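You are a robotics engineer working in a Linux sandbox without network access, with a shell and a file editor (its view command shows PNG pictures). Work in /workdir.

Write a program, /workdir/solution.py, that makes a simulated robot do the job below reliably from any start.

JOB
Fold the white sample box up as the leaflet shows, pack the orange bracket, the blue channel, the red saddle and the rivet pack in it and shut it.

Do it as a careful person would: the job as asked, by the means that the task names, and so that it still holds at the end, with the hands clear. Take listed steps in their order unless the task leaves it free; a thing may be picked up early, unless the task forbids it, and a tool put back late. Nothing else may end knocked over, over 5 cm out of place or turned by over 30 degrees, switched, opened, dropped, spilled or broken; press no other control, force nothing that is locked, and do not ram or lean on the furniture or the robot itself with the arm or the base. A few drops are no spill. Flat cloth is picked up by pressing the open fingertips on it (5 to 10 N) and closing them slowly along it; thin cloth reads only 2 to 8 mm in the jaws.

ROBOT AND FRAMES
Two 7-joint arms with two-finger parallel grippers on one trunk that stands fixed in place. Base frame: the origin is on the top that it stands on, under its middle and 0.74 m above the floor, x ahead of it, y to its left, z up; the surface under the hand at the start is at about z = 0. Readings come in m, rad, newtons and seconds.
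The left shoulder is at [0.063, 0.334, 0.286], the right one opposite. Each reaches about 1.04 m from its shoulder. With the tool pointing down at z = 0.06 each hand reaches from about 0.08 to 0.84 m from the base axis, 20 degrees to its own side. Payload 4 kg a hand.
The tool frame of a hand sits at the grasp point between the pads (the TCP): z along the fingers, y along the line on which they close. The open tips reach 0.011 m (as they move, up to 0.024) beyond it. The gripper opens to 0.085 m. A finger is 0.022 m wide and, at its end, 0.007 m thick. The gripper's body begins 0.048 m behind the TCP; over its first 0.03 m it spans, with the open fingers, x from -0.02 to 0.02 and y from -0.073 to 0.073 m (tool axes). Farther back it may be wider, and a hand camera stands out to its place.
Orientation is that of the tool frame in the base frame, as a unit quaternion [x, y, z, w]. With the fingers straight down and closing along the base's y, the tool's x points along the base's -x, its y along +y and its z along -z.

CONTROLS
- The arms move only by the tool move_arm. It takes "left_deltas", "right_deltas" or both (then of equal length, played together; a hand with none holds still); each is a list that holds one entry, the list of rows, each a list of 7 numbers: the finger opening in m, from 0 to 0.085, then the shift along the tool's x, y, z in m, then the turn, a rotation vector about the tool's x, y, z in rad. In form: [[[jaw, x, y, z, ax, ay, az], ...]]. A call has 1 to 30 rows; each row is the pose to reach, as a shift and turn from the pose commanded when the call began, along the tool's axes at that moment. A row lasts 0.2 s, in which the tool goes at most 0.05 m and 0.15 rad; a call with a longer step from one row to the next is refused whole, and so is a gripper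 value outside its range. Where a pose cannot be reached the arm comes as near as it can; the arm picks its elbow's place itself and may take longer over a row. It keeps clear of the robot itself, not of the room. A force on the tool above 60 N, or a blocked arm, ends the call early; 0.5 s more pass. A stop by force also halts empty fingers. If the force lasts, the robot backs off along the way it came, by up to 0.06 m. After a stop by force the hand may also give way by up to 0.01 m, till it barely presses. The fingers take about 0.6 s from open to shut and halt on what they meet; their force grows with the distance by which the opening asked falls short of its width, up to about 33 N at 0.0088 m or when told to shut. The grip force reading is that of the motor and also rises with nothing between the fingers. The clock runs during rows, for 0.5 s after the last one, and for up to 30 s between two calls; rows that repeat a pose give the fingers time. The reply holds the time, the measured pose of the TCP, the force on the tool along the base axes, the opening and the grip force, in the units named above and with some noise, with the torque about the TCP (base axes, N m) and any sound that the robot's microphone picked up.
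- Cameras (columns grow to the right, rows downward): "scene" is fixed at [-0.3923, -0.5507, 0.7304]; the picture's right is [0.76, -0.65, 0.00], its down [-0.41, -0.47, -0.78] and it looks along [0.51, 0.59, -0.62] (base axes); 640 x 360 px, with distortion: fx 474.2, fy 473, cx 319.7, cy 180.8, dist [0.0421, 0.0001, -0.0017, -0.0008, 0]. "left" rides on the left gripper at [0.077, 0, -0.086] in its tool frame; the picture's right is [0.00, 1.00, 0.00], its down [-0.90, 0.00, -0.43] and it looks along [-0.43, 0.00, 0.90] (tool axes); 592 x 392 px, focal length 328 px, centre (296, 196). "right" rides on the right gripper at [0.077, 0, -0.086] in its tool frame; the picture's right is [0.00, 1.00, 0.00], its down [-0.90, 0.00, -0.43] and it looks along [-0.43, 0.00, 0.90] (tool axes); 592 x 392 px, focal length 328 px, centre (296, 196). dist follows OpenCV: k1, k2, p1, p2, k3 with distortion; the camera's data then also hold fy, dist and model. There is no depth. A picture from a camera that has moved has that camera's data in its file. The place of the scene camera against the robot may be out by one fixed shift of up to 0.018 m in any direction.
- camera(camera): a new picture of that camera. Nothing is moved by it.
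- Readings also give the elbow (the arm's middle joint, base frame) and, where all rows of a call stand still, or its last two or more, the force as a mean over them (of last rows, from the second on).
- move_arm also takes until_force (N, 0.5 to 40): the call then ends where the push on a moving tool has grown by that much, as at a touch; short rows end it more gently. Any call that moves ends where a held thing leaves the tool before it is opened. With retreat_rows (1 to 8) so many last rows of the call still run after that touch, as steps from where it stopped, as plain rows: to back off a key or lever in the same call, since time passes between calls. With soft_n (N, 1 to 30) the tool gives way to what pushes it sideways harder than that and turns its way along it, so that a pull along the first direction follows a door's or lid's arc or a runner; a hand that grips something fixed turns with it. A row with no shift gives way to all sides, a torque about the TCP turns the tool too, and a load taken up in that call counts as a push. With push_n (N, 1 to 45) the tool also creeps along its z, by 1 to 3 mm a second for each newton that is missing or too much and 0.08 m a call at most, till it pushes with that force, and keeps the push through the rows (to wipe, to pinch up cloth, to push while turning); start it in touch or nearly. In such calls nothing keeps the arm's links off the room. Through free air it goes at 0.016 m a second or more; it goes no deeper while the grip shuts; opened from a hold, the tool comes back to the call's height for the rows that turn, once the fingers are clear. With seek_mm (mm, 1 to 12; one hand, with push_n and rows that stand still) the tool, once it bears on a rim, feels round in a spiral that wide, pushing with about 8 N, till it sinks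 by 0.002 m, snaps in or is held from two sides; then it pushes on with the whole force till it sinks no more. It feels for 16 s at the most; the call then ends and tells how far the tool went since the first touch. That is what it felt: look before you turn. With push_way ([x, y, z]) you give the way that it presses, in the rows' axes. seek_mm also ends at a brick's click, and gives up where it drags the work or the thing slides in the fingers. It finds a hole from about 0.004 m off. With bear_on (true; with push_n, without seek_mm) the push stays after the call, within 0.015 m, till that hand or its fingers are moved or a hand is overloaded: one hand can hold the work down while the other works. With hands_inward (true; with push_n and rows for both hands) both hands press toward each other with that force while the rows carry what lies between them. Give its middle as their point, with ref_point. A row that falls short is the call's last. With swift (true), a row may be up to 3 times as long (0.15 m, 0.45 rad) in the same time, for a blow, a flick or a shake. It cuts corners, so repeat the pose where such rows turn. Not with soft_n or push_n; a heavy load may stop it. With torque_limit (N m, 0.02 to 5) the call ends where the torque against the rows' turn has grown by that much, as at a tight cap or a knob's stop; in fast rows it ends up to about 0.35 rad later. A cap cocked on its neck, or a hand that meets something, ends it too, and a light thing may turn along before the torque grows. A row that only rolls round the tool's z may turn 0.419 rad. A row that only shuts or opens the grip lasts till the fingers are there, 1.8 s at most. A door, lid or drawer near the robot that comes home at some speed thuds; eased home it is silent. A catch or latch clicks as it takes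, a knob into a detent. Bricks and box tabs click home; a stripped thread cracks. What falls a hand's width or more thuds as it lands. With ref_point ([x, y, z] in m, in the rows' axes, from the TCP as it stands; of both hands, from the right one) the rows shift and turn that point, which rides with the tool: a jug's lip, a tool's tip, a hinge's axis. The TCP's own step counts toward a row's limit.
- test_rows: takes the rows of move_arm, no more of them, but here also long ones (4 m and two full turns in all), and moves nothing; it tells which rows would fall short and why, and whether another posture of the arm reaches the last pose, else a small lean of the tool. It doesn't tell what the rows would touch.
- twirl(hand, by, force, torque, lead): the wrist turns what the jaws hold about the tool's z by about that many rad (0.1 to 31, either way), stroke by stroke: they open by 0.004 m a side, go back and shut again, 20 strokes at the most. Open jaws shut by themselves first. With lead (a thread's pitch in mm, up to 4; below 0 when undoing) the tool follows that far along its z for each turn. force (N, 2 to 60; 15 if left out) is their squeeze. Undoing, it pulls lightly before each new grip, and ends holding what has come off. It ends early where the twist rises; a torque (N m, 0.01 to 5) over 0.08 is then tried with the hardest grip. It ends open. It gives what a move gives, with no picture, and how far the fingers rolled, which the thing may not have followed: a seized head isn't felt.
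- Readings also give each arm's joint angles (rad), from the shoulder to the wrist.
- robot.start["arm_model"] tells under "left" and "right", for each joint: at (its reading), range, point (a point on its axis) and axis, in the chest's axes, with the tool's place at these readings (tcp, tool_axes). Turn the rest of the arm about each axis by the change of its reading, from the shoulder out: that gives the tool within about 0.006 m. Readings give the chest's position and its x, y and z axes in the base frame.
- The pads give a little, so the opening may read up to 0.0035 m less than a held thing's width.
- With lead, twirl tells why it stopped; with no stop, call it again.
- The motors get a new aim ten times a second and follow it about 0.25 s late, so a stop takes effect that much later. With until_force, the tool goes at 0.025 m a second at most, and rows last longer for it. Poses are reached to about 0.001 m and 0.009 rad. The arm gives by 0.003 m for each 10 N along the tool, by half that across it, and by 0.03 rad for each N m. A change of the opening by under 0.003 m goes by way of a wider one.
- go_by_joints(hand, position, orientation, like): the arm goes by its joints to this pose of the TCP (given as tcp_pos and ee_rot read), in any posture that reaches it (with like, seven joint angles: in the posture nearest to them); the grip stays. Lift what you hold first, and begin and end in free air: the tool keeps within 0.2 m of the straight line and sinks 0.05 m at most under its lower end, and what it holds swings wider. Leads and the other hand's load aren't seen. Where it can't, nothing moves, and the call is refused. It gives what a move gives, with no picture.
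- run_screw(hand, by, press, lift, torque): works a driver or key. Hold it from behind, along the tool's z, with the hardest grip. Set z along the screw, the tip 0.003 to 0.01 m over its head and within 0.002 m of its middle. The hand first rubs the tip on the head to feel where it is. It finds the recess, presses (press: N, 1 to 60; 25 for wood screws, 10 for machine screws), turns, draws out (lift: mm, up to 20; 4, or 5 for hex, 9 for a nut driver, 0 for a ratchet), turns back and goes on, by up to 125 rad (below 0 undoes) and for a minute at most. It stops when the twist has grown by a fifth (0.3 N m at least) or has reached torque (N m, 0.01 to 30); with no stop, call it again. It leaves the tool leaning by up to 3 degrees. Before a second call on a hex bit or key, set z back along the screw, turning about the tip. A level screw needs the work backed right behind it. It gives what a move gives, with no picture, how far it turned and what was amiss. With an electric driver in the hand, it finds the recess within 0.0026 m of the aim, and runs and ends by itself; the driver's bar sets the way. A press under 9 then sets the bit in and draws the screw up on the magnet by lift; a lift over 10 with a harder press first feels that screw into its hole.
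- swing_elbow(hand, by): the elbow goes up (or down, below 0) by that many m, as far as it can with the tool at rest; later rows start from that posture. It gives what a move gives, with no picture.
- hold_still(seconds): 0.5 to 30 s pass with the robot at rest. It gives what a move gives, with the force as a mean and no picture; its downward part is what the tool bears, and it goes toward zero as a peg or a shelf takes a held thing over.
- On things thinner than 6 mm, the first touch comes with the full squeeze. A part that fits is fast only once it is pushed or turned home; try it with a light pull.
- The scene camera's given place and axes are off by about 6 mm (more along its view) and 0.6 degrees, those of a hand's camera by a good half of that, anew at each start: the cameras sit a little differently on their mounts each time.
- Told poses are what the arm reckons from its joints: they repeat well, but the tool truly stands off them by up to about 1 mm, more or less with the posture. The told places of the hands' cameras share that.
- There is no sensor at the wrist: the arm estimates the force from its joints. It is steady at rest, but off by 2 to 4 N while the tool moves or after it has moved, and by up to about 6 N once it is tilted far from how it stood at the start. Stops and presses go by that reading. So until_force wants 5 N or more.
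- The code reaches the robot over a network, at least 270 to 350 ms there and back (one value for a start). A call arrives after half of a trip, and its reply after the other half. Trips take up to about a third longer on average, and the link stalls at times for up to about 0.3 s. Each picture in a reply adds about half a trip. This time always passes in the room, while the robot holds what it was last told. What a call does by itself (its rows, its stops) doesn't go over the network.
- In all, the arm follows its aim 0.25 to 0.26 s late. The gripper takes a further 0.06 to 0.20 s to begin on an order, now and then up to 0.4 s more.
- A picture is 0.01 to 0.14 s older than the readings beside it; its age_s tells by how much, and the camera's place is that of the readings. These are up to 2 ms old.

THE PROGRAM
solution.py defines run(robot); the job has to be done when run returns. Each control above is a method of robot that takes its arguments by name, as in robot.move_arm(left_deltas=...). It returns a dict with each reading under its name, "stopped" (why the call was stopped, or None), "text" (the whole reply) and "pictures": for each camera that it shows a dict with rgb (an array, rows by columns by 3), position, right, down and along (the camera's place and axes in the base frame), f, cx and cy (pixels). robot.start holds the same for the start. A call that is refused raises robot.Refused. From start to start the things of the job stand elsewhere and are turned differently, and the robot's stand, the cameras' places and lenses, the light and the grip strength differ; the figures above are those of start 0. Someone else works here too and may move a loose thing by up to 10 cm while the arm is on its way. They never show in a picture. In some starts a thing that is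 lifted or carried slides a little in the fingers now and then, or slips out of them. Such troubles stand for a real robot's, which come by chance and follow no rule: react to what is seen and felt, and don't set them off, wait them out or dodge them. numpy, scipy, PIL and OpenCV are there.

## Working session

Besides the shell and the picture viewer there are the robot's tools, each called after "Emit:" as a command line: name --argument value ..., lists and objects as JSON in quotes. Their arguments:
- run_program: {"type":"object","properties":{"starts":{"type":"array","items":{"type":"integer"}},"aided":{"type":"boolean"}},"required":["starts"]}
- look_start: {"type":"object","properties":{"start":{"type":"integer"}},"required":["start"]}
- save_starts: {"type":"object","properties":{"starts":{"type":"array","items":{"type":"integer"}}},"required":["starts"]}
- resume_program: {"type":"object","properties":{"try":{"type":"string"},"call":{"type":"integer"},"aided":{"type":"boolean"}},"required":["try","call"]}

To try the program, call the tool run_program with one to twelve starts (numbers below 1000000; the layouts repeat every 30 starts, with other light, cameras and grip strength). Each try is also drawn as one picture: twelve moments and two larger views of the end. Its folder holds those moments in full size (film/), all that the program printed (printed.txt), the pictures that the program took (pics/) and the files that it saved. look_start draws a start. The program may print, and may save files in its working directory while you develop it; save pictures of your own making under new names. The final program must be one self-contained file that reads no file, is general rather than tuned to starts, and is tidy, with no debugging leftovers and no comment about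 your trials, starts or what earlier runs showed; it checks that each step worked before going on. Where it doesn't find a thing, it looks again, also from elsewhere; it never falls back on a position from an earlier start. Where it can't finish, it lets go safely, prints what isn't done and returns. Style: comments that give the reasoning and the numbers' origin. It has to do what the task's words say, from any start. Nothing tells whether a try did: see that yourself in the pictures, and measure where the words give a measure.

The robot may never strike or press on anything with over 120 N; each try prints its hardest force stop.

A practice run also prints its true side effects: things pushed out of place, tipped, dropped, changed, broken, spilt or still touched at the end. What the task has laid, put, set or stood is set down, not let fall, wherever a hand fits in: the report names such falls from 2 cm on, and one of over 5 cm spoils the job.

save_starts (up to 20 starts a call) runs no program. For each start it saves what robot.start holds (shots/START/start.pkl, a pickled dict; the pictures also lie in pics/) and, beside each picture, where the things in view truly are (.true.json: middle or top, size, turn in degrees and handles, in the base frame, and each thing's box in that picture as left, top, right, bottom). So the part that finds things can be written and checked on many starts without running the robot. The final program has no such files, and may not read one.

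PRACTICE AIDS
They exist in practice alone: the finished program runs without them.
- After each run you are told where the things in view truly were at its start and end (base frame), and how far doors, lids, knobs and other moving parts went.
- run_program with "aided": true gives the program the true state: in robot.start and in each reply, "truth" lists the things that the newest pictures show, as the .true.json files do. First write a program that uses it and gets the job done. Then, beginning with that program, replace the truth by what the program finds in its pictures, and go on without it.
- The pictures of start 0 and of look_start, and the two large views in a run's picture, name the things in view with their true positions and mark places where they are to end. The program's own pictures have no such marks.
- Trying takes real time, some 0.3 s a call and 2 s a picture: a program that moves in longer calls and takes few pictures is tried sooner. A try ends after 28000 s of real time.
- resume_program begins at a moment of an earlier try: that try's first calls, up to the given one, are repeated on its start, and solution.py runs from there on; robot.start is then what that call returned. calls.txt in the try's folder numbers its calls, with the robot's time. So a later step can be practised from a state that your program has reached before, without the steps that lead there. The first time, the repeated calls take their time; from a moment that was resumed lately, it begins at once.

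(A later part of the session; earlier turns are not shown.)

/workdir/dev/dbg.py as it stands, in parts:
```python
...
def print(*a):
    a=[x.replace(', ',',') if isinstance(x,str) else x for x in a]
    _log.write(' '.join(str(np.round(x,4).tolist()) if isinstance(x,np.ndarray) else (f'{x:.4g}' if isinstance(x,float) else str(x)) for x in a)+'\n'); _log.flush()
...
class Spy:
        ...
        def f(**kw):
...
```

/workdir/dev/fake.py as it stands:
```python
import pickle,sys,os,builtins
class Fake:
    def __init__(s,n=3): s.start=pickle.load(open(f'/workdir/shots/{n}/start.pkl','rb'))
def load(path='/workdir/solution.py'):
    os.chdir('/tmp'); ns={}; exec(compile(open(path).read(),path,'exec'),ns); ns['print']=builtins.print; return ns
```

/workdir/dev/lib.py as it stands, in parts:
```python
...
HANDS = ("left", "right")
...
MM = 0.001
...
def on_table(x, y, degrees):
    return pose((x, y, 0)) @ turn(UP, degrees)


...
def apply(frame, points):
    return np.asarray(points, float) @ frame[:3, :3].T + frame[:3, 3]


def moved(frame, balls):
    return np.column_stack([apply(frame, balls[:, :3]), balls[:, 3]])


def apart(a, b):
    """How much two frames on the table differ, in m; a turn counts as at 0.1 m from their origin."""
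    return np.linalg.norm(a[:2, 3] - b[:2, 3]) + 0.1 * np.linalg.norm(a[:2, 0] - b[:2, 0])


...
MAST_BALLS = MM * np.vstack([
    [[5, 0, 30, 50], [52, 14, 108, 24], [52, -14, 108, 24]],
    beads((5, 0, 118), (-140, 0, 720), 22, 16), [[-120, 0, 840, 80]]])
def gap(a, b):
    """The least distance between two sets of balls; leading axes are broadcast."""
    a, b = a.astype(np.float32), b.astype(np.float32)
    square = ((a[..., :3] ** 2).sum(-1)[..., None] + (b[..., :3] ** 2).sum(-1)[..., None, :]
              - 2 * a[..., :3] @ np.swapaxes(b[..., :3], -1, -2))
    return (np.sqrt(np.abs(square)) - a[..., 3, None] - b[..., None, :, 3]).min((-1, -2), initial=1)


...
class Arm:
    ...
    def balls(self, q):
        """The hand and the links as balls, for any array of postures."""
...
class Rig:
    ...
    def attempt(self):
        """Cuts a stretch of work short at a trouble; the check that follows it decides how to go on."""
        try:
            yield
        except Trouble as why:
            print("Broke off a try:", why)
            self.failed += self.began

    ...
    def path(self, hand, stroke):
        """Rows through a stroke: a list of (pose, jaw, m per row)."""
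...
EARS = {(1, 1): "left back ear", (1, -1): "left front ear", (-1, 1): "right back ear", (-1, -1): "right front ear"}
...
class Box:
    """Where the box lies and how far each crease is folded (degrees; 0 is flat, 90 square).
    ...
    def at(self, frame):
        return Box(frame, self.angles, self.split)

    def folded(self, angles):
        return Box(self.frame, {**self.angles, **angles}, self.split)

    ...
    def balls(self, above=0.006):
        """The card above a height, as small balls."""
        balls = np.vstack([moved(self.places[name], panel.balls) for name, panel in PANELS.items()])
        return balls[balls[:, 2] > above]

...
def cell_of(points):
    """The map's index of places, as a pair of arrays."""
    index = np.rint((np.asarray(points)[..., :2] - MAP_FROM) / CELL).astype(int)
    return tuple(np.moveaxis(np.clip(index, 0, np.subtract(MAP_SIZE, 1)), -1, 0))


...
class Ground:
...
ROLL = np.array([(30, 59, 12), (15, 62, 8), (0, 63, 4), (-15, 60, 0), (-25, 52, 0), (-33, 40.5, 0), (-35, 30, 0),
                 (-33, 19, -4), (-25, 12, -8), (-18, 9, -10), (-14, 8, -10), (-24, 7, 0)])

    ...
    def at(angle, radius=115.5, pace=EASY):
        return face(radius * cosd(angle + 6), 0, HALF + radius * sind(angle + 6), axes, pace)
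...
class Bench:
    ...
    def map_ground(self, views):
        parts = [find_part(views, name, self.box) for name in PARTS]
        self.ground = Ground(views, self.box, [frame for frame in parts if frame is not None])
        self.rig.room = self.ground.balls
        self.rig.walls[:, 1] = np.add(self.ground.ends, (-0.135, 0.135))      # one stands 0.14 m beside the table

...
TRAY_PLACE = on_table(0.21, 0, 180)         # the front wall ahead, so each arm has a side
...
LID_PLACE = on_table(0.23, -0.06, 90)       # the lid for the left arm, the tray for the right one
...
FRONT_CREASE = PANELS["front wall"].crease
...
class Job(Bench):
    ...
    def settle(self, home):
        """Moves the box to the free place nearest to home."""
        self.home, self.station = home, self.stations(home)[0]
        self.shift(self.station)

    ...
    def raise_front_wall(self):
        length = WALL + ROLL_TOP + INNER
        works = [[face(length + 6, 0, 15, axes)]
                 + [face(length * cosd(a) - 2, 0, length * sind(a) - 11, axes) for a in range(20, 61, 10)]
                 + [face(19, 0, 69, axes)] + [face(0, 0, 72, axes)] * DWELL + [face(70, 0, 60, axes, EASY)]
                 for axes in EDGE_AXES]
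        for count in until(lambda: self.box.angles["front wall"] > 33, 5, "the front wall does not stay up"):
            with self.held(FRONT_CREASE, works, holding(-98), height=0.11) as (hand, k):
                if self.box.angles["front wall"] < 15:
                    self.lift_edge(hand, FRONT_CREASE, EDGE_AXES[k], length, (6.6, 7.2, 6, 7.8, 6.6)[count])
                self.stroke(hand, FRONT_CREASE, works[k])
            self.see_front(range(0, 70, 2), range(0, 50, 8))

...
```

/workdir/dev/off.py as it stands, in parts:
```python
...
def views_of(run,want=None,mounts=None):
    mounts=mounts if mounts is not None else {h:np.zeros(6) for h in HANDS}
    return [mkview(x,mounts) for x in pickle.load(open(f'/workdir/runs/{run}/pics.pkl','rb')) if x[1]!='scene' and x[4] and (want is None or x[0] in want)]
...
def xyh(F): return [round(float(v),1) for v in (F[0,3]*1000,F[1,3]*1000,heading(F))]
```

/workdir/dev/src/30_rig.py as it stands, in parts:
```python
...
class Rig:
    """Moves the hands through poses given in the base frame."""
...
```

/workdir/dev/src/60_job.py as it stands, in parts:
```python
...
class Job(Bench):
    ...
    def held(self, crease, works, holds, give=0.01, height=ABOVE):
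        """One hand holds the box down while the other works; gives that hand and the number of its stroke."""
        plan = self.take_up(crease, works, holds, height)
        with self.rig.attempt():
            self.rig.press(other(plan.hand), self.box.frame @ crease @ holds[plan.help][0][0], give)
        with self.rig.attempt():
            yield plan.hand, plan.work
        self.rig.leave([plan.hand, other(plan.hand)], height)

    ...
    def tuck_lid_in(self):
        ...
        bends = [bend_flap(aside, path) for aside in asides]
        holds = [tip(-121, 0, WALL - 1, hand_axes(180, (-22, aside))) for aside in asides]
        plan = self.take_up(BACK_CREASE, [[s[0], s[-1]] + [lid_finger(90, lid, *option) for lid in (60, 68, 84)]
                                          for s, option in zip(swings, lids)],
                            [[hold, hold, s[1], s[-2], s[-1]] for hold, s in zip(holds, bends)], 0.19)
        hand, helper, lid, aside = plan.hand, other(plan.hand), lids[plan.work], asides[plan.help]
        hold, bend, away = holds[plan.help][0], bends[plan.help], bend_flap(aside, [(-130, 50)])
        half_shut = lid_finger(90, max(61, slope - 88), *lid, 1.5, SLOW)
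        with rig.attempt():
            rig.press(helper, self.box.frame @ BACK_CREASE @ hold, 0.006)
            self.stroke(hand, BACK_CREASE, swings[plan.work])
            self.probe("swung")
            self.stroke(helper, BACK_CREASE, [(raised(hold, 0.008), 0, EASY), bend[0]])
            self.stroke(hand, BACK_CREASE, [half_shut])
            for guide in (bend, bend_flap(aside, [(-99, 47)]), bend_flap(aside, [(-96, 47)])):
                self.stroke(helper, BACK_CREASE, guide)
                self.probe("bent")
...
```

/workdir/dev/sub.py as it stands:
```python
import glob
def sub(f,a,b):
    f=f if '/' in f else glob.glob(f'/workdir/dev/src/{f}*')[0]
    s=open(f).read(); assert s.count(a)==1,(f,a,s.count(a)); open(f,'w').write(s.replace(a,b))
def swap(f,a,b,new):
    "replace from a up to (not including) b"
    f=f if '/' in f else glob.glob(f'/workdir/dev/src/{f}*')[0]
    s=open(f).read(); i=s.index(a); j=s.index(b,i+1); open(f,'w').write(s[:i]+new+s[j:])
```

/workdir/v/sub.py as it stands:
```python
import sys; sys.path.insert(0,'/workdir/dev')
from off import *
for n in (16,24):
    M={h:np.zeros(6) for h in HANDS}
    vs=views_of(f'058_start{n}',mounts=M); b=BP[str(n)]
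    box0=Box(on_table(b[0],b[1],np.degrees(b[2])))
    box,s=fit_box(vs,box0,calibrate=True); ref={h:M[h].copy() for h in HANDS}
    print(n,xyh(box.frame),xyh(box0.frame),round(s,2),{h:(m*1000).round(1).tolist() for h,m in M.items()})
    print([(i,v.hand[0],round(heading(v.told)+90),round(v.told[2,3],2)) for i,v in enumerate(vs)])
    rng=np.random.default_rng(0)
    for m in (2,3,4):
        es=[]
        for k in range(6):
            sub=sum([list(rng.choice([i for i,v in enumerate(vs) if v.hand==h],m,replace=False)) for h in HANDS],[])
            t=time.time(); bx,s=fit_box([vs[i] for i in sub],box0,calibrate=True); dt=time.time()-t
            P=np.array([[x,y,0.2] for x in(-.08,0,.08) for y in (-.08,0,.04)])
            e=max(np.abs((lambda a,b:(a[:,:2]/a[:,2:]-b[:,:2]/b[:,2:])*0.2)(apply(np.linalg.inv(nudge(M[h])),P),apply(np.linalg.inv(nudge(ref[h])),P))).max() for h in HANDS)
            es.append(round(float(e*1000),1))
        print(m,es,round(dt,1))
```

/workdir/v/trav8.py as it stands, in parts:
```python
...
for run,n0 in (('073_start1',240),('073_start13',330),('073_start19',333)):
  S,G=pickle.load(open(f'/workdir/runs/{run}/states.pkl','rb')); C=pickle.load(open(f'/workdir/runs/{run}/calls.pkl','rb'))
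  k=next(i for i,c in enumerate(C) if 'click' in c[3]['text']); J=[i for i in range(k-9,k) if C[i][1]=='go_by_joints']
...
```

```bash
cd /workdir && python3 - <<'E'
import sys; sys.path.insert(0,'dev')
from sub import *
sub('60','''"the front wall does not stay up"):
''','''"the front wall does not stay up"):
            if not self.ground.bare[cell_of(apply(self.box.frame @ FRONT_CREASE, (length * MM, 0, 0)))]:
                self.settle(LID_PLACE)      # with no table under its edge, the wall would buckle downward
''')
E
cat > v/dry9.py <<'E'
# dry run of the planning of all two-handed steps on a recorded ground
import sys; sys.path.insert(0,'/workdir/dev')
from off import *
import lib
def ground_of(run):
    S,G=pickle.load(open(f'/workdir/runs/{run}/states.pkl','rb')); s=S[min(S)]
    V=views_of(run,range(0,14),dict(s['mounts']))[:4]
    T={}
    for v in V: T.update(v.truth)
    return V,s,T
def board(t):
    F=on_table(*t['centre'][:2],t['yaw']+90)
    return moved(F,np.array([(-.0965+.153*k,y,.265*k,0.0) for k in np.linspace(0,1,30) for y in np.linspace(-.21,.21,40)]))
class Dry(Job):
    def travel(s,goals): pass
    def shift(s,goal): s.box=s.box.at(goal)
    def approach(s,plan):
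        out=[]
        if s.board is not None:
            for h,(tool,q) in plan.goals.items(): out.append(round(1000*float(gap(s.rig.arms[h].balls(q),s.board))))
        s.out.append(f"{s.tag}:{plan.ease:.2f}"+(f"@{[round(v) for v in xyh(s.box.frame)]}".replace(' ','') if apart(s.box.frame,s.lastf)>0.005 else '')+(f"!{min(out)}" if out and min(out)<12 else '')); s.lastf=s.box.frame
        raise StopIteration
for run in sys.argv[1:]:
    V,s,T=ground_of(run); J=Dry(Fake(3)); J.box=Box(s['frame']); J.map_ground(V); J.board=board(T['leaflet']) if 'leaflet' in T else None
    J.out=[]; J.lastf=np.eye(4); J.rock=lambda t:None; t0=time.time()
    def do(tag,f,**after):
        J.tag=tag
        try: f()
        except (StopIteration,RuntimeError): pass
        J.box=J.box.folded({k.replace('_',' '):v for k,v in after.items()})
    J.settle(TRAY_PLACE)
    do('LS',J.raise_sides,left_side=83); do('RS',J.raise_sides,right_side=83)
    for n in EARS.values(): do(''.join(w[0] for w in n.split()[:2]),J.turn_ears_in,**{n:88})
    do('FW',J.raise_front_wall,front_wall=46); do('crimp',J.roll_front_wall,front_wall=39,wall_top=4,inner_wall=37)
    do('roll',J.lock_front_wall,front_wall=90,wall_top=90,inner_wall=90); do('back',J.raise_back_wall,base=45,back_wall=45)
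    do('LW',J.turn_wings_and_flap_in,left_wing=90); do('RW',J.turn_wings_and_flap_in,right_wing=90); do('flap',J.turn_wings_and_flap_in,flap=50,base=0)
    do('shut',J.shut_lid)
    print(run,len(J.ground.balls),*J.out,f'{time.time()-t0:.0f}s',flush=True)
E
ls runs/*/states.pkl | sed 's/runs.//; s/.states.pkl//' | tr '\n' ' ' | tail -c 900; echo; (timeout 560 python3 v/dry9.py 078_start45 078_start41 078_start42 078_start30 > /tmp/d1 2>&1 & timeout 560 python3 v/dry9.py 078_start38 078_start32 078_start40 073_start13 073_start19 > /tmp/d2 2>&1; wait); cat /tmp/d1 /tmp/d2
```

```text
059_start0 059_start15 059_start23 059_start9 060_start0 060_start12 060_start15 060_start3 062_start0 062_start12 062_start13 062_start15 062_start3 065_start3 066_start0 066_start1 066_start12 066_start13 066_start15 066_start19 066_start2 066_start21 066_start28 066_start5 066_start6 066_start9 072_start0 072_start1 072_start12 072_start13 072_start15 072_start16 072_start19 072_start2 072_start21 072_start28 072_start4 072_start7 073_start1 073_start13 073_start19 074_start1 075_start1 076_start1 077_start1 078_start30 078_start32 078_start34 078_start37 078_start38 078_start40 078_start41 078_start42 078_start45 078_start46 078_start51 078_start58 
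078_start45 167 LS:0.73@[190,120,180] RS:0.56@[150,40,-155] lb:0.71@[230,120,180] lf:0.59@[150,-40,180] rb:0.64@[210,80,-155] rf:1.00@[210,120,180] FW:1.00 crimp:0.85@[210,60,180] roll:0.51@[290,140,180] back:1.00@[190,20,65] LW:0.63 RW:1.00 flap:0.37 shut:0.45@[200,-85,105] 8s
078_start41 157 LS:0.71@[210,0,180] RS:0.65 lb:0.51@[230,0,180] lf:0.99 rb:0.49 rf:1.00 FW:0.38 crimp:0.92@[230,60,180] roll:0.51@[230,20,180] back:1.00@[230,-60,90] LW:0.57 RW:0.53@[210,-60,90] flap:0.41 shut:0.45@[220,-85,105] 3s
078_start42 1 LS:0.71@[210,0,180] RS:0.65 lb:0.51@[230,0,180] lf:0.99 rb:0.49 rf:1.00 FW:0.86@[230,-60,90] crimp:0.92@[230,60,180] roll:0.51@[230,20,180] back:1.00@[230,-60,90] LW:0.57 RW:0.72 flap:0.70 shut:0.45@[220,-85,105] 2s
078_start30 188 LS:0.71@[210,0,180] RS:0.65 lb:0.51@[230,0,180] lf:0.99 rb:0.49 rf:1.00 FW:0.77 crimp:0.92@[230,60,180] roll:0.51@[230,20,180] back:1.00@[230,-60,90] LW:0.57 RW:0.72 flap:0.41 shut:0.45@[220,-85,105] 3s
078_start38 173 LS:0.71@[210,0,180] RS:0.65 lb:0.51@[230,0,180] lf:0.99 rb:0.49 rf:1.00 FW:0.47 crimp:0.92@[230,60,180] roll:0.51@[230,20,180] back:1.00@[230,-60,90] LW:0.57 RW:0.72 flap:0.41 shut:0.45@[220,-85,105] 3s
078_start32 158 LS:0.71@[210,0,180] RS:0.65 lb:0.51@[230,0,180] lf:0.99 rb:0.49 rf:1.00 FW:0.70@[210,0,180] crimp:0.92@[230,60,180] roll:0.51@[230,20,180] back:1.00@[230,-60,90] LW:0.57 RW:0.52@[190,-60,90] flap:0.65@[230,-60,115] shut:0.45@[220,-85,105] 3s
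078_start40 158 LS:0.71@[210,0,180] RS:0.65 lb:0.51@[230,0,180] lf:0.99 rb:0.49 rf:1.00 FW:0.73@[210,0,180] crimp:0.92@[230,60,180] roll:0.51@[230,20,180] back:1.00@[230,-60,90] LW:0.57 RW:0.64@[210,-60,90] flap:0.41 shut:0.45@[220,-85,105] 3s
073_start13 169 LS:0.71@[210,0,180] RS:0.65 lb:0.51@[230,0,180] lf:0.99 rb:0.49 rf:1.00 FW:0.47 crimp:0.92@[230,60,180] roll:0.51@[230,20,180] back:1.00@[230,-60,90] LW:0.57 RW:0.52@[190,-60,90] flap:0.65@[230,-60,115] shut:0.45@[220,-85,105] 3s
073_start19 154 LS:0.71@[210,0,180] RS:0.65 lb:0.51@[230,0,180] lf:0.99 rb:0.49 rf:1.00 FW:0.73@[210,0,180] crimp:0.92@[230,60,180] roll:0.51@[230,20,180] back:1.00@[230,-60,90] LW:0.57 RW:0.52@[190,-60,90] flap:0.65@[230,-60,115] shut:0.45@[220,-85,105] 3s
```

```bash
cd /workdir && cat > v/cnt9.py <<'E'
import glob,sys,re
for d in sorted(glob.glob('runs/'+sys.argv[1]+'*')):
    marks=[];n=0
    for l in open(d+'/log.txt'):
        if l.startswith('#'): n=int(l[1:].split()[0])
        elif re.fullmatch('[A-Z]+\n',l): marks.append((l.strip(),n))
    L=[(int(l[1:].split()[0]),l.split()[3]) for l in open(d+'/log2.txt')]
    out=[]
    for (s,a),(_,b) in zip(marks,marks[1:]+[('',9999)]):
        x=[k for n,k in L if a<n<=b]
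        if s in('SIDES','FRONT','WINGS'): out.append(f"{s}:{x.count('n5')}")
        elif s in('EARS','BACK','ROLL','SHUT'): out.append(f'{s}:{len(x)}')
    print(d[5:],*out)
E
python3 v/cnt9.py 078; sed -n '/SIDES/,/EARS/p' runs/078_start41/log.txt | cut -c1-200; grep -E "^#1[2-7]" runs/078_start41/log2.txt; python3 - <<'E'
import pickle,numpy as np
for n,name,kw,r in pickle.load(open(f'runs/078_start41/calls.pkl','rb')):
    if 146<=n<=152: print(n,name[:4],[(k[0],len(kw[k][0])) for k in kw if 'delta' in k] or kw.get('hand'),'L',np.round(r['left_tcp_pos'],3),'R',np.round(r['right_tcp_pos'],3), r['stopped'])
E
```

```text
078_start30 SIDES:2 EARS:4 FRONT:1 ROLL:8 BACK:1 WINGS:4 SHUT:7
078_start32 SIDES:2 EARS:4 FRONT:1 ROLL:8 BACK:1 WINGS:3 SHUT:7
078_start34 SIDES:2 EARS:4 FRONT:1 ROLL:7 BACK:1 WINGS:3 SHUT:7
078_start37 SIDES:2 EARS:4 FRONT:1 ROLL:8 BACK:1 WINGS:3 SHUT:7
078_start38 SIDES:2 EARS:4 FRONT:3 ROLL:8 BACK:1 WINGS:3 SHUT:7
078_start40 SIDES:2 EARS:4 FRONT:3 ROLL:7 BACK:1 WINGS:4 SHUT:7
078_start41 SIDES:2 EARS:4 FRONT:1 ROLL:9 BACK:1 WINGS:3 SHUT:7
078_start42 SIDES:2 EARS:4 FRONT:15
078_start45 SIDES:4 EARS:5 FRONT:2 ROLL:9
078_start46 SIDES:2 EARS:4 FRONT:1 ROLL:8 BACK:1 WINGS:3 SHUT:7
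078_start51 SIDES:2 EARS:4 FRONT:12 ROLL:7 BACK:1 WINGS:3 SHUT:7
078_start58 SIDES:2 EARS:4 FRONT:1 ROLL:8 BACK:1 WINGS:3 SHUT:7
SIDES
#145 t437 box 209,1,180 s0.96 e-0.3+0.2-0.1
   [150 move_arm] stopped in row 27 (left hand): the force on the tool passed its limit at 60 N (the readings are from after the stop); the commanded pose is now the measured one
Broke off a try: stopped in row 27 (left hand): the force on the tool passed its limit at 60 N (the readings are from after the stop); the commanded pose is now the measured one
#154 t459 box 208,7,180 s0.96 e-0.1+0.1-0.0 LS=72/72 LB=-8/-6 LF=-7/-6
   plan r ease 0.50 w2 h36
#158 t467 box 208,8,180 s0.91 e-0.1-0.2+0.1
#167 t491 box 210,12,180 s0.94 e+0.1-0.3+0.2 LS=86/87 LB=-27/-27 LF=-27/-27
#171 t500 box 211,12,180 s0.95 e-0.5-0.9+0.1
#181 t530 box 212,8,180 s0.94 e-0.6-0.4-0.0 RS=83/84 RB=-18/-19 RF=-19/-19
EARS
#148 t446 r n5 e[5.7, -0.0, -0.1] F[13.9, 1.2, 3.8] other F[-3.4, -2.0, 28.5] split[-0.1  0.7]
#149 t449 r n11 e[0.5, -0.2, 0.2] F[-1.3, 1.7, -0.9] other F[-4.0, -2.3, 28.1] split[-0.1  0.7]
#163 t488 r n45 e[-0.4, -0.4, -0.2] F[-2.3, 1.7, 0.2] other F[-5.5, 0.1, 28.7] split[0.1 0.8]
#174 t510 l n5 e[5.4, 0.4, -0.3] F[12.5, 0.5, 3.5] other F[-2.7, -2.1, 27.7] split[-0.3  0.5]
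#175 t513 l n11 e[-0.3, -0.0, 0.4] F[1.2, 1.8, -1.4] other F[-4.0, -2.0, 27.5] split[-0.3  0.5]
#177 t526 l n45 e[-0.2, -0.2, 0.2] F[0.7, 1.2, -1.2] other F[-5.7, -1.5, 27.9] split[-0.3  0.5]
146 move [('l', 12)] L [0.22  0.027 0.028] R [ 0.234 -0.15   0.12 ] None
147 move [('l', 2)] L [0.22  0.027 0.028] R [ 0.234 -0.15   0.12 ] None
148 move [('r', 12)] L [0.22  0.027 0.028] R [ 0.214 -0.145  0.025] None
149 move [('r', 13)] L [0.22  0.027 0.028] R [ 0.214 -0.152  0.043] None
150 move [('r', 30)] L [0.219 0.028 0.028] R [ 0.214 -0.077  0.048] stopped in row 27 (left hand): the force on the tool passed its limit at 60 N (the readings are from after the stop); the commanded pose is now the measured one
151 move [('r', 4)] L [0.219 0.028 0.028] R [ 0.23  -0.075  0.119] None
152 move [('l', 6)] L [0.267 0.084 0.13 ] R [ 0.23  -0.076  0.119] None
```

```bash
cd /workdir && cat > v/gap9.py <<'E'
import sys; sys.path.insert(0,'/workdir/dev')
from off import *
g=Rig(Fake(3)); np.set_printoptions(precision=2,suppress=True,linewidth=200)
run,a,b=sys.argv[1],int(sys.argv[2]),int(sys.argv[3])
for n,name,kw,r in pickle.load(open(f'/workdir/runs/{run}/calls.pkl','rb')):
    if a<=n<=b:
        B={h:g.arms[h].balls(np.array(r[h+'_joint angles'])) for h in HANDS}
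        print(n,name[:4],[(k[0],len(kw[k][0])) for k in kw if 'delta' in k] or kw.get('hand'),'gap %.0f'%(1000*gap(*B.values())),'mast',[round(1000*float(gap(B[h],MAST_BALLS))) for h in HANDS],*[f"{h[0]} F{r[h+'_ft_force']} q{np.array(r[h+'_joint angles'])}" for h in HANDS],(r['stopped'] or '')[:90])
E
python3 v/gap9.py 078_start41 143 152; python3 v/gap9.py 078_start30 286 296;  grep -B4 -A6 blocked runs/078_start30/log.txt | cut -c1-250
```

```text
143 go_b left gap 143 mast [172, 170] l F[-1.9, -0.4, -0.7] q[ 0.36  0.49 -0.    2.2  -0.8   0.85 -0.04] r F[0.2, -0.7, 0.6] q[ 1.3   0.39  0.84  2.28 -0.51  0.87 -1.65] 
146 move [('l', 12)] gap 136 mast [135, 170] l F[0.5, 5.0, 20.9] q[ 0.39  0.77 -0.21  2.28 -1.19  0.5   0.28] r F[0.2, -0.5, 0.6] q[ 1.3   0.39  0.84  2.28 -0.51  0.87 -1.65] 
147 move [('l', 2)] gap 136 mast [135, 170] l F[-2.0, 3.6, 28.1] q[ 0.39  0.77 -0.21  2.28 -1.19  0.51  0.28] r F[0.2, -0.5, 0.7] q[ 1.3   0.39  0.84  2.28 -0.51  0.87 -1.65] 
148 move [('r', 12)] gap 85 mast [135, 137] l F[-2.0, 3.4, 28.5] q[ 0.39  0.77 -0.21  2.28 -1.19  0.51  0.28] r F[1.1, -13.9, 3.8] q[ 1.13  0.64  0.57  2.39 -0.9   0.58 -1.34] 
149 move [('r', 13)] gap 101 mast [136, 142] l F[-2.3, 4.0, 28.1] q[ 0.39  0.77 -0.2   2.28 -1.18  0.51  0.27] r F[1.7, 1.3, -0.9] q[ 1.14  0.57  0.62  2.4  -0.83  0.61 -1.37] 
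150 move [('r', 30)] gap 43 mast [135, 96] l F[-1.7, 0.1, 2.8] q[ 0.39  0.77 -0.2   2.28 -1.18  0.51  0.27] r F[0.9, -0.7, 3.5] q[ 1.34  0.63  0.66  2.22 -0.78  0.75 -1.66] stopped in row 27 (left hand): the force on the tool passed its limit at 60 N (the reading
151 move [('r', 4)] gap 68 mast [135, 127] l F[-1.8, -0.1, 2.9] q[ 0.39  0.77 -0.2   2.28 -1.18  0.51  0.27] r F[-0.2, -0.1, -1.9] q[ 1.42  0.48  0.79  2.13 -0.56  0.94 -1.84] 
152 move [('l', 6)] gap 83 mast [183, 128] l F[-1.6, -0.2, -1.1] q[ 0.33  0.47  0.    2.18 -0.76  0.9  -0.06] r F[-0.2, 0.1, -1.5] q[ 1.42  0.48  0.79  2.12 -0.56  0.94 -1.84] 
286 go_b right gap 62 mast [257, 23] l F[0.6, -1.2, -1.9] q[-0.52  0.33 -1.58  1.97  0.35  1.2  -1.19] r F[-0.9, 0.7, -1.5] q[ 1.74  0.79 -0.02  1.47  0.42  1.45 -0.01] 
287 go_b left gap 61 mast [256, 23] l F[-1.3, 0.6, -0.3] q[ 0.72  0.57 -0.02  1.68 -0.15  1.06 -0.65] r F[-1.9, -0.4, -1.1] q[ 1.74  0.79 -0.02  1.47  0.42  1.45 -0.01] 
290 move [('r', 13)] gap 79 mast [256, 27] l F[-0.8, 1.1, -0.4] q[ 0.72  0.57 -0.02  1.68 -0.15  1.06 -0.65] r F[-7.9, -1.5, 18.4] q[ 1.65  0.9   0.02  1.74  0.52  1.06 -0.11] 
291 move [('r', 2)] gap 78 mast [256, 27] l F[-1.0, 1.1, -0.6] q[ 0.72  0.57 -0.02  1.68 -0.15  1.06 -0.65] r F[-4.7, -3.5, 23.6] q[ 1.66  0.91  0.02  1.73  0.52  1.07 -0.11] 
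292 move [('l', 30)] gap 34 mast [129, 27] l F[0.6, 1.3, 4.3] q[ 1.06  0.52  0.06  2.09 -0.06  0.53 -0.96] r F[-4.6, -3.6, 23.3] q[ 1.66  0.91  0.02  1.73  0.52  1.07 -0.11] 
293 move [('l', 12)] gap 13 mast [103, 27] l F[-1.8, -0.7, 2.1] q[ 1.26  0.58  0.17  2.19  0.1   0.31 -1.2 ] r F[-2.2, -0.2, 2.0] q[ 1.66  0.91  0.02  1.73  0.52  1.07 -0.11] stopped in row 10 (left hand): the arm was blocked (arm near the other arm); the commanded
294 move [('l', 5)] gap 42 mast [137, 27] l F[-0.3, 1.4, -3.0] q[ 1.31  0.33  0.19  2.11  0.12  0.65 -1.22] r F[-1.7, -0.5, 1.2] q[ 1.66  0.91  0.02  1.73  0.52  1.07 -0.11] 
295 move [('r', 7)] gap 40 mast [136, 18] l F[-0.3, 1.4, -3.0] q[ 1.31  0.33  0.19  2.11  0.12  0.65 -1.22] r F[-2.2, -0.2, -2.3] q[ 1.75  0.81 -0.04  1.4   0.43  1.51 -0.02] 
#276 t764 box 229,56,180 s0.91 e-1.4+0.7-0.1
#284 t777 box 230,16,-180 s0.88 e-1.2+0.3-0.1
   plan l ease 0.51 w0 h22
#289 t788 box 227,16,-180 s0.74 e+0.9-0.1-0.1
   [293 move_arm] stopped in row 10 (left hand): the arm was blocked (arm near the other arm); the commanded pose is now the measured one
Broke off a try: stopped in row 10 (left hand): the arm was blocked (arm near the other arm); the commanded pose is now the measured one
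#302 t825 box 233,17,-180 s0.87 e-1.9-0.4-0.2 FW=48/47 WT=14/8 IW=61/67
   plan r ease 0.46 w0 h20
#307 t849 box 233,16,-179 s0.93 e-2.4+0.2+0.1
   plan l ease 0.39 w0 hNone
   [319 move_arm] heard: click,click
#326 t897 box 236,17,-179 s0.92 e-2.2-0.4-0.1 FW=90/89 WT=90/85 IW=90/94 LS=90/89 RS=90/89 RB=88/90
```

```bash
cd /workdir && for d in runs/078_*; do echo -n "$(basename $d) "; sed -n '/^ROLL/,/^BACK/p' $d/log.txt | grep -E -A1 "plan . ease .* h[0-9]|Broke" | grep -v "^--" | sed 's/ s0.*//; s/#[0-9]* t[0-9]* box//; s/plan//; s/Broke off a try.*/BROKE/' | tr -s ' \n' ' '; echo; done; python3 v/gap9.py 078_start34 234 237 | cut -c1-150;  python3 v/gap9.py 078_start37 206 209 | cut -c1-150; python3 v/gap9.py 078_start32 359 361 | cut -c1-150; python3 v/gap9.py 078_start32 377 381 | cut -c1-150; python3 v/gap9.py 078_start51 445 448 | cut -c1-150
```

```text
078_start30  l ease 0.51 w0 h22 227,16,-180 BROKE 233,17,-180 r ease 0.46 w0 h20 233,16,-179 
078_start32  l ease 0.51 w0 h22 231,16,180 BROKE 235,17,-180 r ease 0.51 w0 h20 236,17,-180 
078_start34  l ease 0.51 w0 h22 229,17,-180 
078_start37  l ease 0.51 w0 h22 230,17,180 
078_start38  l ease 0.51 w0 h22 229,16,180 
078_start40  l ease 0.51 w0 h22 229,17,-180 
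078_start41  l ease 0.51 w0 h22 #319 t940 BOX SOUGHT 230,18,-180 l ease 0.51 w0 h22 BROKE 226,20,-180 r ease 0.51 w0 h20 270,57,-180 
078_start42 
078_start45  l ease 0.51 w0 h20 289,136,-180 
078_start46  l ease 0.51 w0 h22 228,16,-180 
078_start51  l ease 0.22 w0 h7 210,57,180 
078_start58  l ease 0.51 w0 h22 227,14,180 
234 move [('r', 2)] gap 78 mast [254, 28] l F[-1.4, -0.2, -1.0] q[ 0.71  0.57 -0.01  1.69 -0.16  1.05 -0.65] r F[-2.8, -5.2, 23.8] q[ 1.66  0.9   0.02
235 move [('l', 30)] gap 30 mast [128, 28] l F[0.0, 1.9, 3.9] q[ 1.06  0.53  0.07  2.1  -0.07  0.52 -0.95] r F[-3.0, -5.4, 23.4] q[ 1.66  0.9   0.02  
236 move [('l', 11)] gap 25 mast [126, 29] l F[-4.9, -0.1, 0.6] q[ 0.95  0.62 -0.06  2.1   0.09  0.42 -1.09] r F[0.3, -3.6, 21.7] q[ 1.66  0.9   0.03 
237 move [('l', 8)] gap 10 mast [128, 29] l F[-7.0, -0.6, 12.4] q[ 0.8   0.6  -0.15  2.25  0.07  0.22 -0.98] r F[0.7, -3.3, 21.5] q[ 1.66  0.9   0.03 
206 move [('r', 2)] gap 77 mast [253, 29] l F[-1.2, 0.3, -0.4] q[ 0.72  0.56 -0.02  1.69 -0.15  1.04 -0.65] r F[-3.7, -4.5, 21.7] q[ 1.65  0.91  0.02 
207 move [('l', 30)] gap 28 mast [125, 29] l F[-0.6, -0.3, 6.6] q[ 1.06  0.54  0.06  2.1  -0.06  0.5  -0.95] r F[-3.3, -4.2, 21.8] q[ 1.65  0.91  0.02
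208 move [('l', 10)] gap 27 mast [126, 31] l F[-3.0, -1.8, 1.0] q[ 0.96  0.62 -0.05  2.1   0.08  0.41 -1.07] r F[-0.8, -3.2, 20.2] q[ 1.65  0.91  0.03
209 move [('l', 8)] gap 10 mast [129, 31] l F[-6.5, 0.0, 12.9] q[ 0.81  0.6  -0.14  2.25  0.06  0.21 -0.97] r F[0.1, -3.2, 19.9] q[ 1.65  0.91  0.03  
359 move [('r', 2)] gap 78 mast [252, 29] l F[-1.2, -0.6, -0.4] q[ 0.72  0.56 -0.01  1.69 -0.15  1.05 -0.65] r F[-2.9, -4.0, 25.3] q[ 1.65  0.91  0.02
360 move [('l', 30)] gap 26 mast [125, 28] l F[-0.1, -0.6, 4.6] q[ 1.05  0.55  0.06  2.1  -0.07  0.48 -0.94] r F[-3.0, -3.8, 25.7] q[ 1.65  0.91  0.02
361 move [('l', 9)] gap 14 mast [106, 30] l F[-2.3, -1.4, 2.2] q[ 1.25  0.58  0.18  2.19  0.12  0.31 -1.21] r F[-0.1, -1.2, 4.0] q[ 1.65  0.91  0.02  
377 move [('l', 2)] gap 101 mast [15, 224] l F[-3.5, 1.0, 25.6] q[ 1.65  0.87  0.02  1.85  0.55  0.99 -0.15] r F[1.6, -0.6, -1.0] q[ 0.92  0.5   0.01 
378 move [('r', 30)] gap 28 mast [15, 132] l F[-3.1, 0.7, 25.8] q[ 1.65  0.87  0.02  1.85  0.55  0.99 -0.15] r F[0.6, 0.2, 3.7] q[ 1.05  0.59  0.02  1
379 move [('r', 10)] gap 28 mast [17, 134] l F[-0.7, 0.5, 25.4] q[ 1.65  0.87  0.03  1.85  0.55  0.99 -0.15] r F[-3.6, -1.4, 2.0] q[ 0.96  0.66 -0.09 
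380 move [('r', 8)] gap 11 mast [17, 134] l F[-0.2, 0.4, 25.0] q[ 1.65  0.87  0.03  1.85  0.55  0.99 -0.15] r F[-7.1, -1.3, 14.5] q[ 0.83  0.64 -0.16 
381 move [('l', 8)] gap 72 mast [15, 135] l F[-0.3, -1.8, -1.3] q[ 1.76  0.74 -0.04  1.49  0.41  1.48 -0.03] r F[-4.3, -1.5, 13.2] q[ 0.82  0.64 -0.16
445 move [('l', 30)] gap 17 mast [111, 34] l F[-1.0, 0.6, 6.1] q[ 0.74  0.53 -0.35  2.23  0.43  0.43 -1.44] r F[-3.7, -6.7, 24.1] q[ 1.62  0.87  0.01 
446 move [('l', 9)] gap 20 mast [114, 35] l F[-5.5, 0.5, 2.3] q[ 0.76  0.61 -0.3   2.23  0.5   0.37 -1.47] r F[-1.0, -5.2, 23.5] q[ 1.62  0.87  0.02  
447 move [('l', 8)] gap 2 mast [124, 35] l F[-7.0, 1.0, 16.4] q[ 0.68  0.58 -0.26  2.38  0.55  0.14 -1.43] r F[-0.5, -4.3, 23.8] q[ 1.62  0.87  0.02  
448 move [('r', 7)] gap 26 mast [124, 40] l F[-6.8, 0.9, 16.5] q[ 0.68  0.58 -0.26  2.38  0.55  0.14 -1.43] r F[-1.4, -1.3, -0.7] q[ 1.7   0.75 -0.05 
```

```bash
cd /workdir && python3 - <<'E'
import pickle,numpy as np
from scipy.spatial.transform import Rotation as R
np.set_printoptions(precision=1,suppress=True)
for s,a,h in ((30,290,'right'),(32,358,'right'),(34,233,'right'),(37,205,'right'),(32,376,'left'),(51,443,'right')):
    C={c[0]:c for c in pickle.load(open(f'runs/078_start{s}/calls.pkl','rb'))}
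    aim=np.array(C[a][3][h+'_tcp_pos'])-(0,0,.0105); o='left' if h=='right' else 'right'
    k=max(n for n in C if n<a); R0=R.from_quat(C[k][3][h+'_ee_rot'])
    print(s,[( (e:=(C[n][3][h+'_tcp_pos']-aim)*1000),round(np.linalg.norm(e),1),round((R.from_quat(C[n][3][h+'_ee_rot'])*R0.inv()).magnitude(),3)) for n in range(a+1,a+5)], C[a+3][3][o+'_tcp_pos'],C[a+3][3]['time']-C[a+2][3]['time'])
print(C[446][3]['text'][:100])
C={c[0]:c for c in pickle.load(open(f'runs/078_start30/calls.pkl','rb'))}; print(C[293][3]['text'][:400])
E
```

```text
30 [(array([-0.1,  0.1, 10.4]), np.float64(10.4), 0.007), (array([ 0. ,  0.3, 10.3]), np.float64(10.3), 0.009), (array([ 0.7,  0.5, 11.2]), np.float64(11.2), 0.012), (array([ 1.2,  0.5, 11.3]), np.float64(11.4), 0.012)] [0.2512, 0.0161, 0.0397] 3.0
32 [(array([-0.1,  0.1, 10.4]), np.float64(10.4), 0.009), (array([ 0. ,  0.3, 10.4]), np.float64(10.4), 0.009), (array([ 1.2,  0.2, 11.5]), np.float64(11.6), 0.014), (array([ 1.5,  0.2, 11.5]), np.float64(11.6), 0.014)] [0.2558, 0.0166, 0.0397] 2.5
34 [(array([-0.1,  0.1, 10.3]), np.float64(10.3), 0.011), (array([ 0. ,  0.3, 10.3]), np.float64(10.3), 0.011), (array([ 2. ,  0.7, 10.3]), np.float64(10.5), 0.014), (array([ 2.1,  0.8, 10.3]), np.float64(10.5), 0.014)] [0.2604, 0.0175, 0.0314] 3.3999999999999773
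37 [(array([ 0. ,  0.1, 10.3]), np.float64(10.3), 0.012), (array([ 0. ,  0.3, 10.3]), np.float64(10.3), 0.014), (array([ 2.1,  0.8, 10.1]), np.float64(10.3), 0.019), (array([ 2.3,  1. , 10.1]), np.float64(10.4), 0.019)] [0.261, 0.0171, 0.0315] 3.199999999999932
32 [(array([ 0. , -0.2, 10.4]), np.float64(10.4), 0.009), (array([ 0. , -0.3, 10.4]), np.float64(10.4), 0.009), (array([ 2. , -0.5, 10.2]), np.float64(10.4), 0.015), (array([ 2.2, -0.6, 10.2]), np.float64(10.5), 0.015)] [0.2691, 0.0155, 0.0312] 3.2999999999999545
51 [(array([ 0. ,  0. , 10.3]), np.float64(10.3), 0.007), (array([ 0. ,  0.2, 10.3]), np.float64(10.3), 0.007), (array([ 2.1,  0.6, 10.2]), np.float64(10.4), 0.012), (array([ 2.3,  0.8, 10.2]), np.float64(10.5), 0.012)] [0.2416, 0.0569, 0.0306] 2.6000000000001364
time: 1325.9
left_tcp_pos: [0.2416, 0.0569, 0.0306]
left_ee_rot: [1.0, -0.003, -0.001, -0.003]
left_
time: 805.7
left_tcp_pos: [0.2512, 0.0161, 0.0397]
left_ee_rot: [0.997, -0.004, 0.072, 0.002]
left_ft_force: [-1.8, -0.7, 2.1]
left_moment: [0.16, -0.22, -0.15]
left_width: 0.0
left_grip_force: 19.8
left_joint angles: [1.257, 0.578, 0.175, 2.192, 0.105, 0.311, -1.204]
left_elbow: [0.1369, 0.112, 0.638]
right_tcp_pos: [0.1713, 0.0282, 0.0284]
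right_ee_rot: [0.543, 0.771, -0.028, 0.331]
right_ft_for
```

```bash
cd /workdir && python3 - <<'E'
import sys,re; sys.path.insert(0,'dev')
from sub import *
sub('50','(-33, 19, -4), (-25, 12, -8), (-18, 9, -10), (-14, 8, -10)','(-33, 19, -3), (-25, 12, -5), (-18, 9, -7), (-14, 8, -7)')
f='dev/src/60_job.py'; s=open(f).read(); s=re.sub(r' *self\.probe\(.*\)\n','',s); open(f,'w').write(s)
f='dev/src/55_bench.py'; s=open(f).read(); s=s.replace('with self.rig.attempt()','with rig.attempt()'); open(f,'w').write(s)
E
cat > dev/lint.py <<'E'
import ast,re,collections
s=open('/workdir/dev/lib.py').read(); t=ast.parse(s)
words=collections.Counter(re.findall(r'[A-Za-z_]\w*',s))
for n in ast.walk(t):
    if isinstance(n,(ast.FunctionDef,ast.ClassDef)) and words[n.name]<2 and not n.name.startswith('__'): print('unused def',n.name)
    if isinstance(n,ast.Attribute) and isinstance(n.ctx,ast.Store) and not any(isinstance(m,ast.Attribute) and m.attr==n.attr and isinstance(m.ctx,ast.Load) for m in ast.walk(t)): print('unused attr',n.attr)
    if isinstance(n,(ast.FunctionDef,ast.Module)):
        st={m.id for m in ast.walk(n) if isinstance(m,ast.Name) and isinstance(m.ctx,ast.Store)}|{m.arg for m in ast.walk(n) if isinstance(m,ast.arg)}|{(a.asname or a.name) for m in ast.walk(n) if isinstance(m,(ast.Import,ast.ImportFrom)) for a in m.names}
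        ld={m.id for m in ast.walk(n) if isinstance(m,ast.Name) and isinstance(m.ctx,ast.Load)}
        if st-ld-{'_','self'}: print(getattr(n,'name','module'),st-ld-{'_','self'})
import builtins
print('undefined',{m.id for m in ast.walk(t) if isinstance(m,ast.Name)}-{m.id for m in ast.walk(t) if isinstance(m,ast.Name) and isinstance(m.ctx,ast.Store)}-{m.arg for m in ast.walk(t) if isinstance(m,ast.arg)}-set(dir(builtins))-{m.name for m in ast.walk(t) if isinstance(m,(ast.FunctionDef,ast.ClassDef,ast.ExceptHandler))}-{(a.asname or a.name) for m in ast.walk(t) if isinstance(m,(ast.Import,ast.ImportFrom)) for a in m.names})
for i,l in enumerate(s.split('\n')):
    if len(l)>120: print(i+1,len(l),l.strip())
E
dev/build.sh dev/t_full.py; python3 dev/lint.py
```

```text
module {'WIDTH', 'SWIVELS', 'FAST', 'MOUNT', 'DEPTH'}
undefined set()
360 126 return np.min([gap(balls, fixed), gap(balls[..., :len(HAND_BALLS), :], self.arms[hand].foot), walls.min((-1, -2))], 0)
615 126 np.tile(self.places[n][:3, 2], (len(cut), 1)), cut) for n in names for points, outward, cut in [OUTLINES[n]]]
775 129 return Rims(*(a[valid] for a in (index, face, pixels, across, np.hypot(*along.T), bright(face, normals) | (face_shown < 0))))
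916 122 yield view, place, (ends * COMPASS).sum(1) + 0.7, sample(view.clear, ends[:, None] + 3 * COMPASS).min(1) > 0.9
1013 121 return face(radius * cosd(angle) + HALF * sind(angle), 0, HALF + radius * sind(angle) - HALF * cosd(angle), axes)
1065 123 (x, z), spot = [[WALL, ROLL_TOP, INNER], [WALL, ROLL_TOP, 15]] @ np.transpose([cosd(slopes), sind(slopes)]) + (0, HALF)
1073 128 path = [(*(spot + (14, 25)), 0), (*(spot + (13, 4)), 0), *((radius * cosd(a) + 11, radius * sind(a), 0) for a in turns),
1275 122 starts = [self.box.folded({"base": 0}), *search_box(views, self.box.folded(foldings[len(foldings) // 2]))]
1369 126 spots = sorted((spot for spot in MAP[::8, ::8][free[::8, ::8]] if np.linalg.norm(others - spot, axis=1).min() > 0.08),
1397 121 return self.box.angles["inner wall"] > 60 and (np.abs(corners[:, :2] - (0.003, 0)) - slack < (0.04, 0.085)).all()
1469 127 for lean in (0, 12, -12, 24, -24) for name in sides for crease in [PANELS[name].crease] for way in (90, -90)]
1480 130 rig.move(hand, [(self.box.frame @ grasp @ pose(-0.025 * UP), jaw, EASY), (self.box.frame @ grasp, jaw, 2 * SLOW)])
1533 123 self.clear_way(self.route(station) + [station @ turn(UP, degrees, MIDDLE[:3, 3]) for degrees in range(0, 360, 15)])
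1685 130 pinches = [[middle(x, 60 * side, 15, a, jaw) for x, jaw in [(-1, 46), (-3, 32), (-5, 20), (-4, 12)] + [(-3.5, 7)] * 4]
1692 122 self.stroke(helper, FRONT_CREASE, [(hover(pinches[plan.work][0][0], 0.06), 0.046, EASY), *pinches[plan.work]])
1720 122 works = [[tip(*p, hand_axes(way), EASY) for p in [points[0] + 12 * UP, *points]] for way in (0, 180, 90, -90)]
1746 126 if not self.set_aside(name, self.swept([self.box.frame]), self.parts[name][:3, 3] * [0, 0.8, 0] + [0.3, 0, 0],
1755 125 for _ in until(lambda: self.box.angles["back wall"] + self.box.angles["lid"] > 172, 4, "the lid does not stay shut"):
1761 124 for lid in range(0, 97, 6) for flap in ((90,) if back + lid > 155 else (0, 50))], from_above=True)
1773 123 path = BEND if slope < 155 else [(-134, 48), (-120, 48), BEND[-1]]      # the flap may be on the front wall already
```

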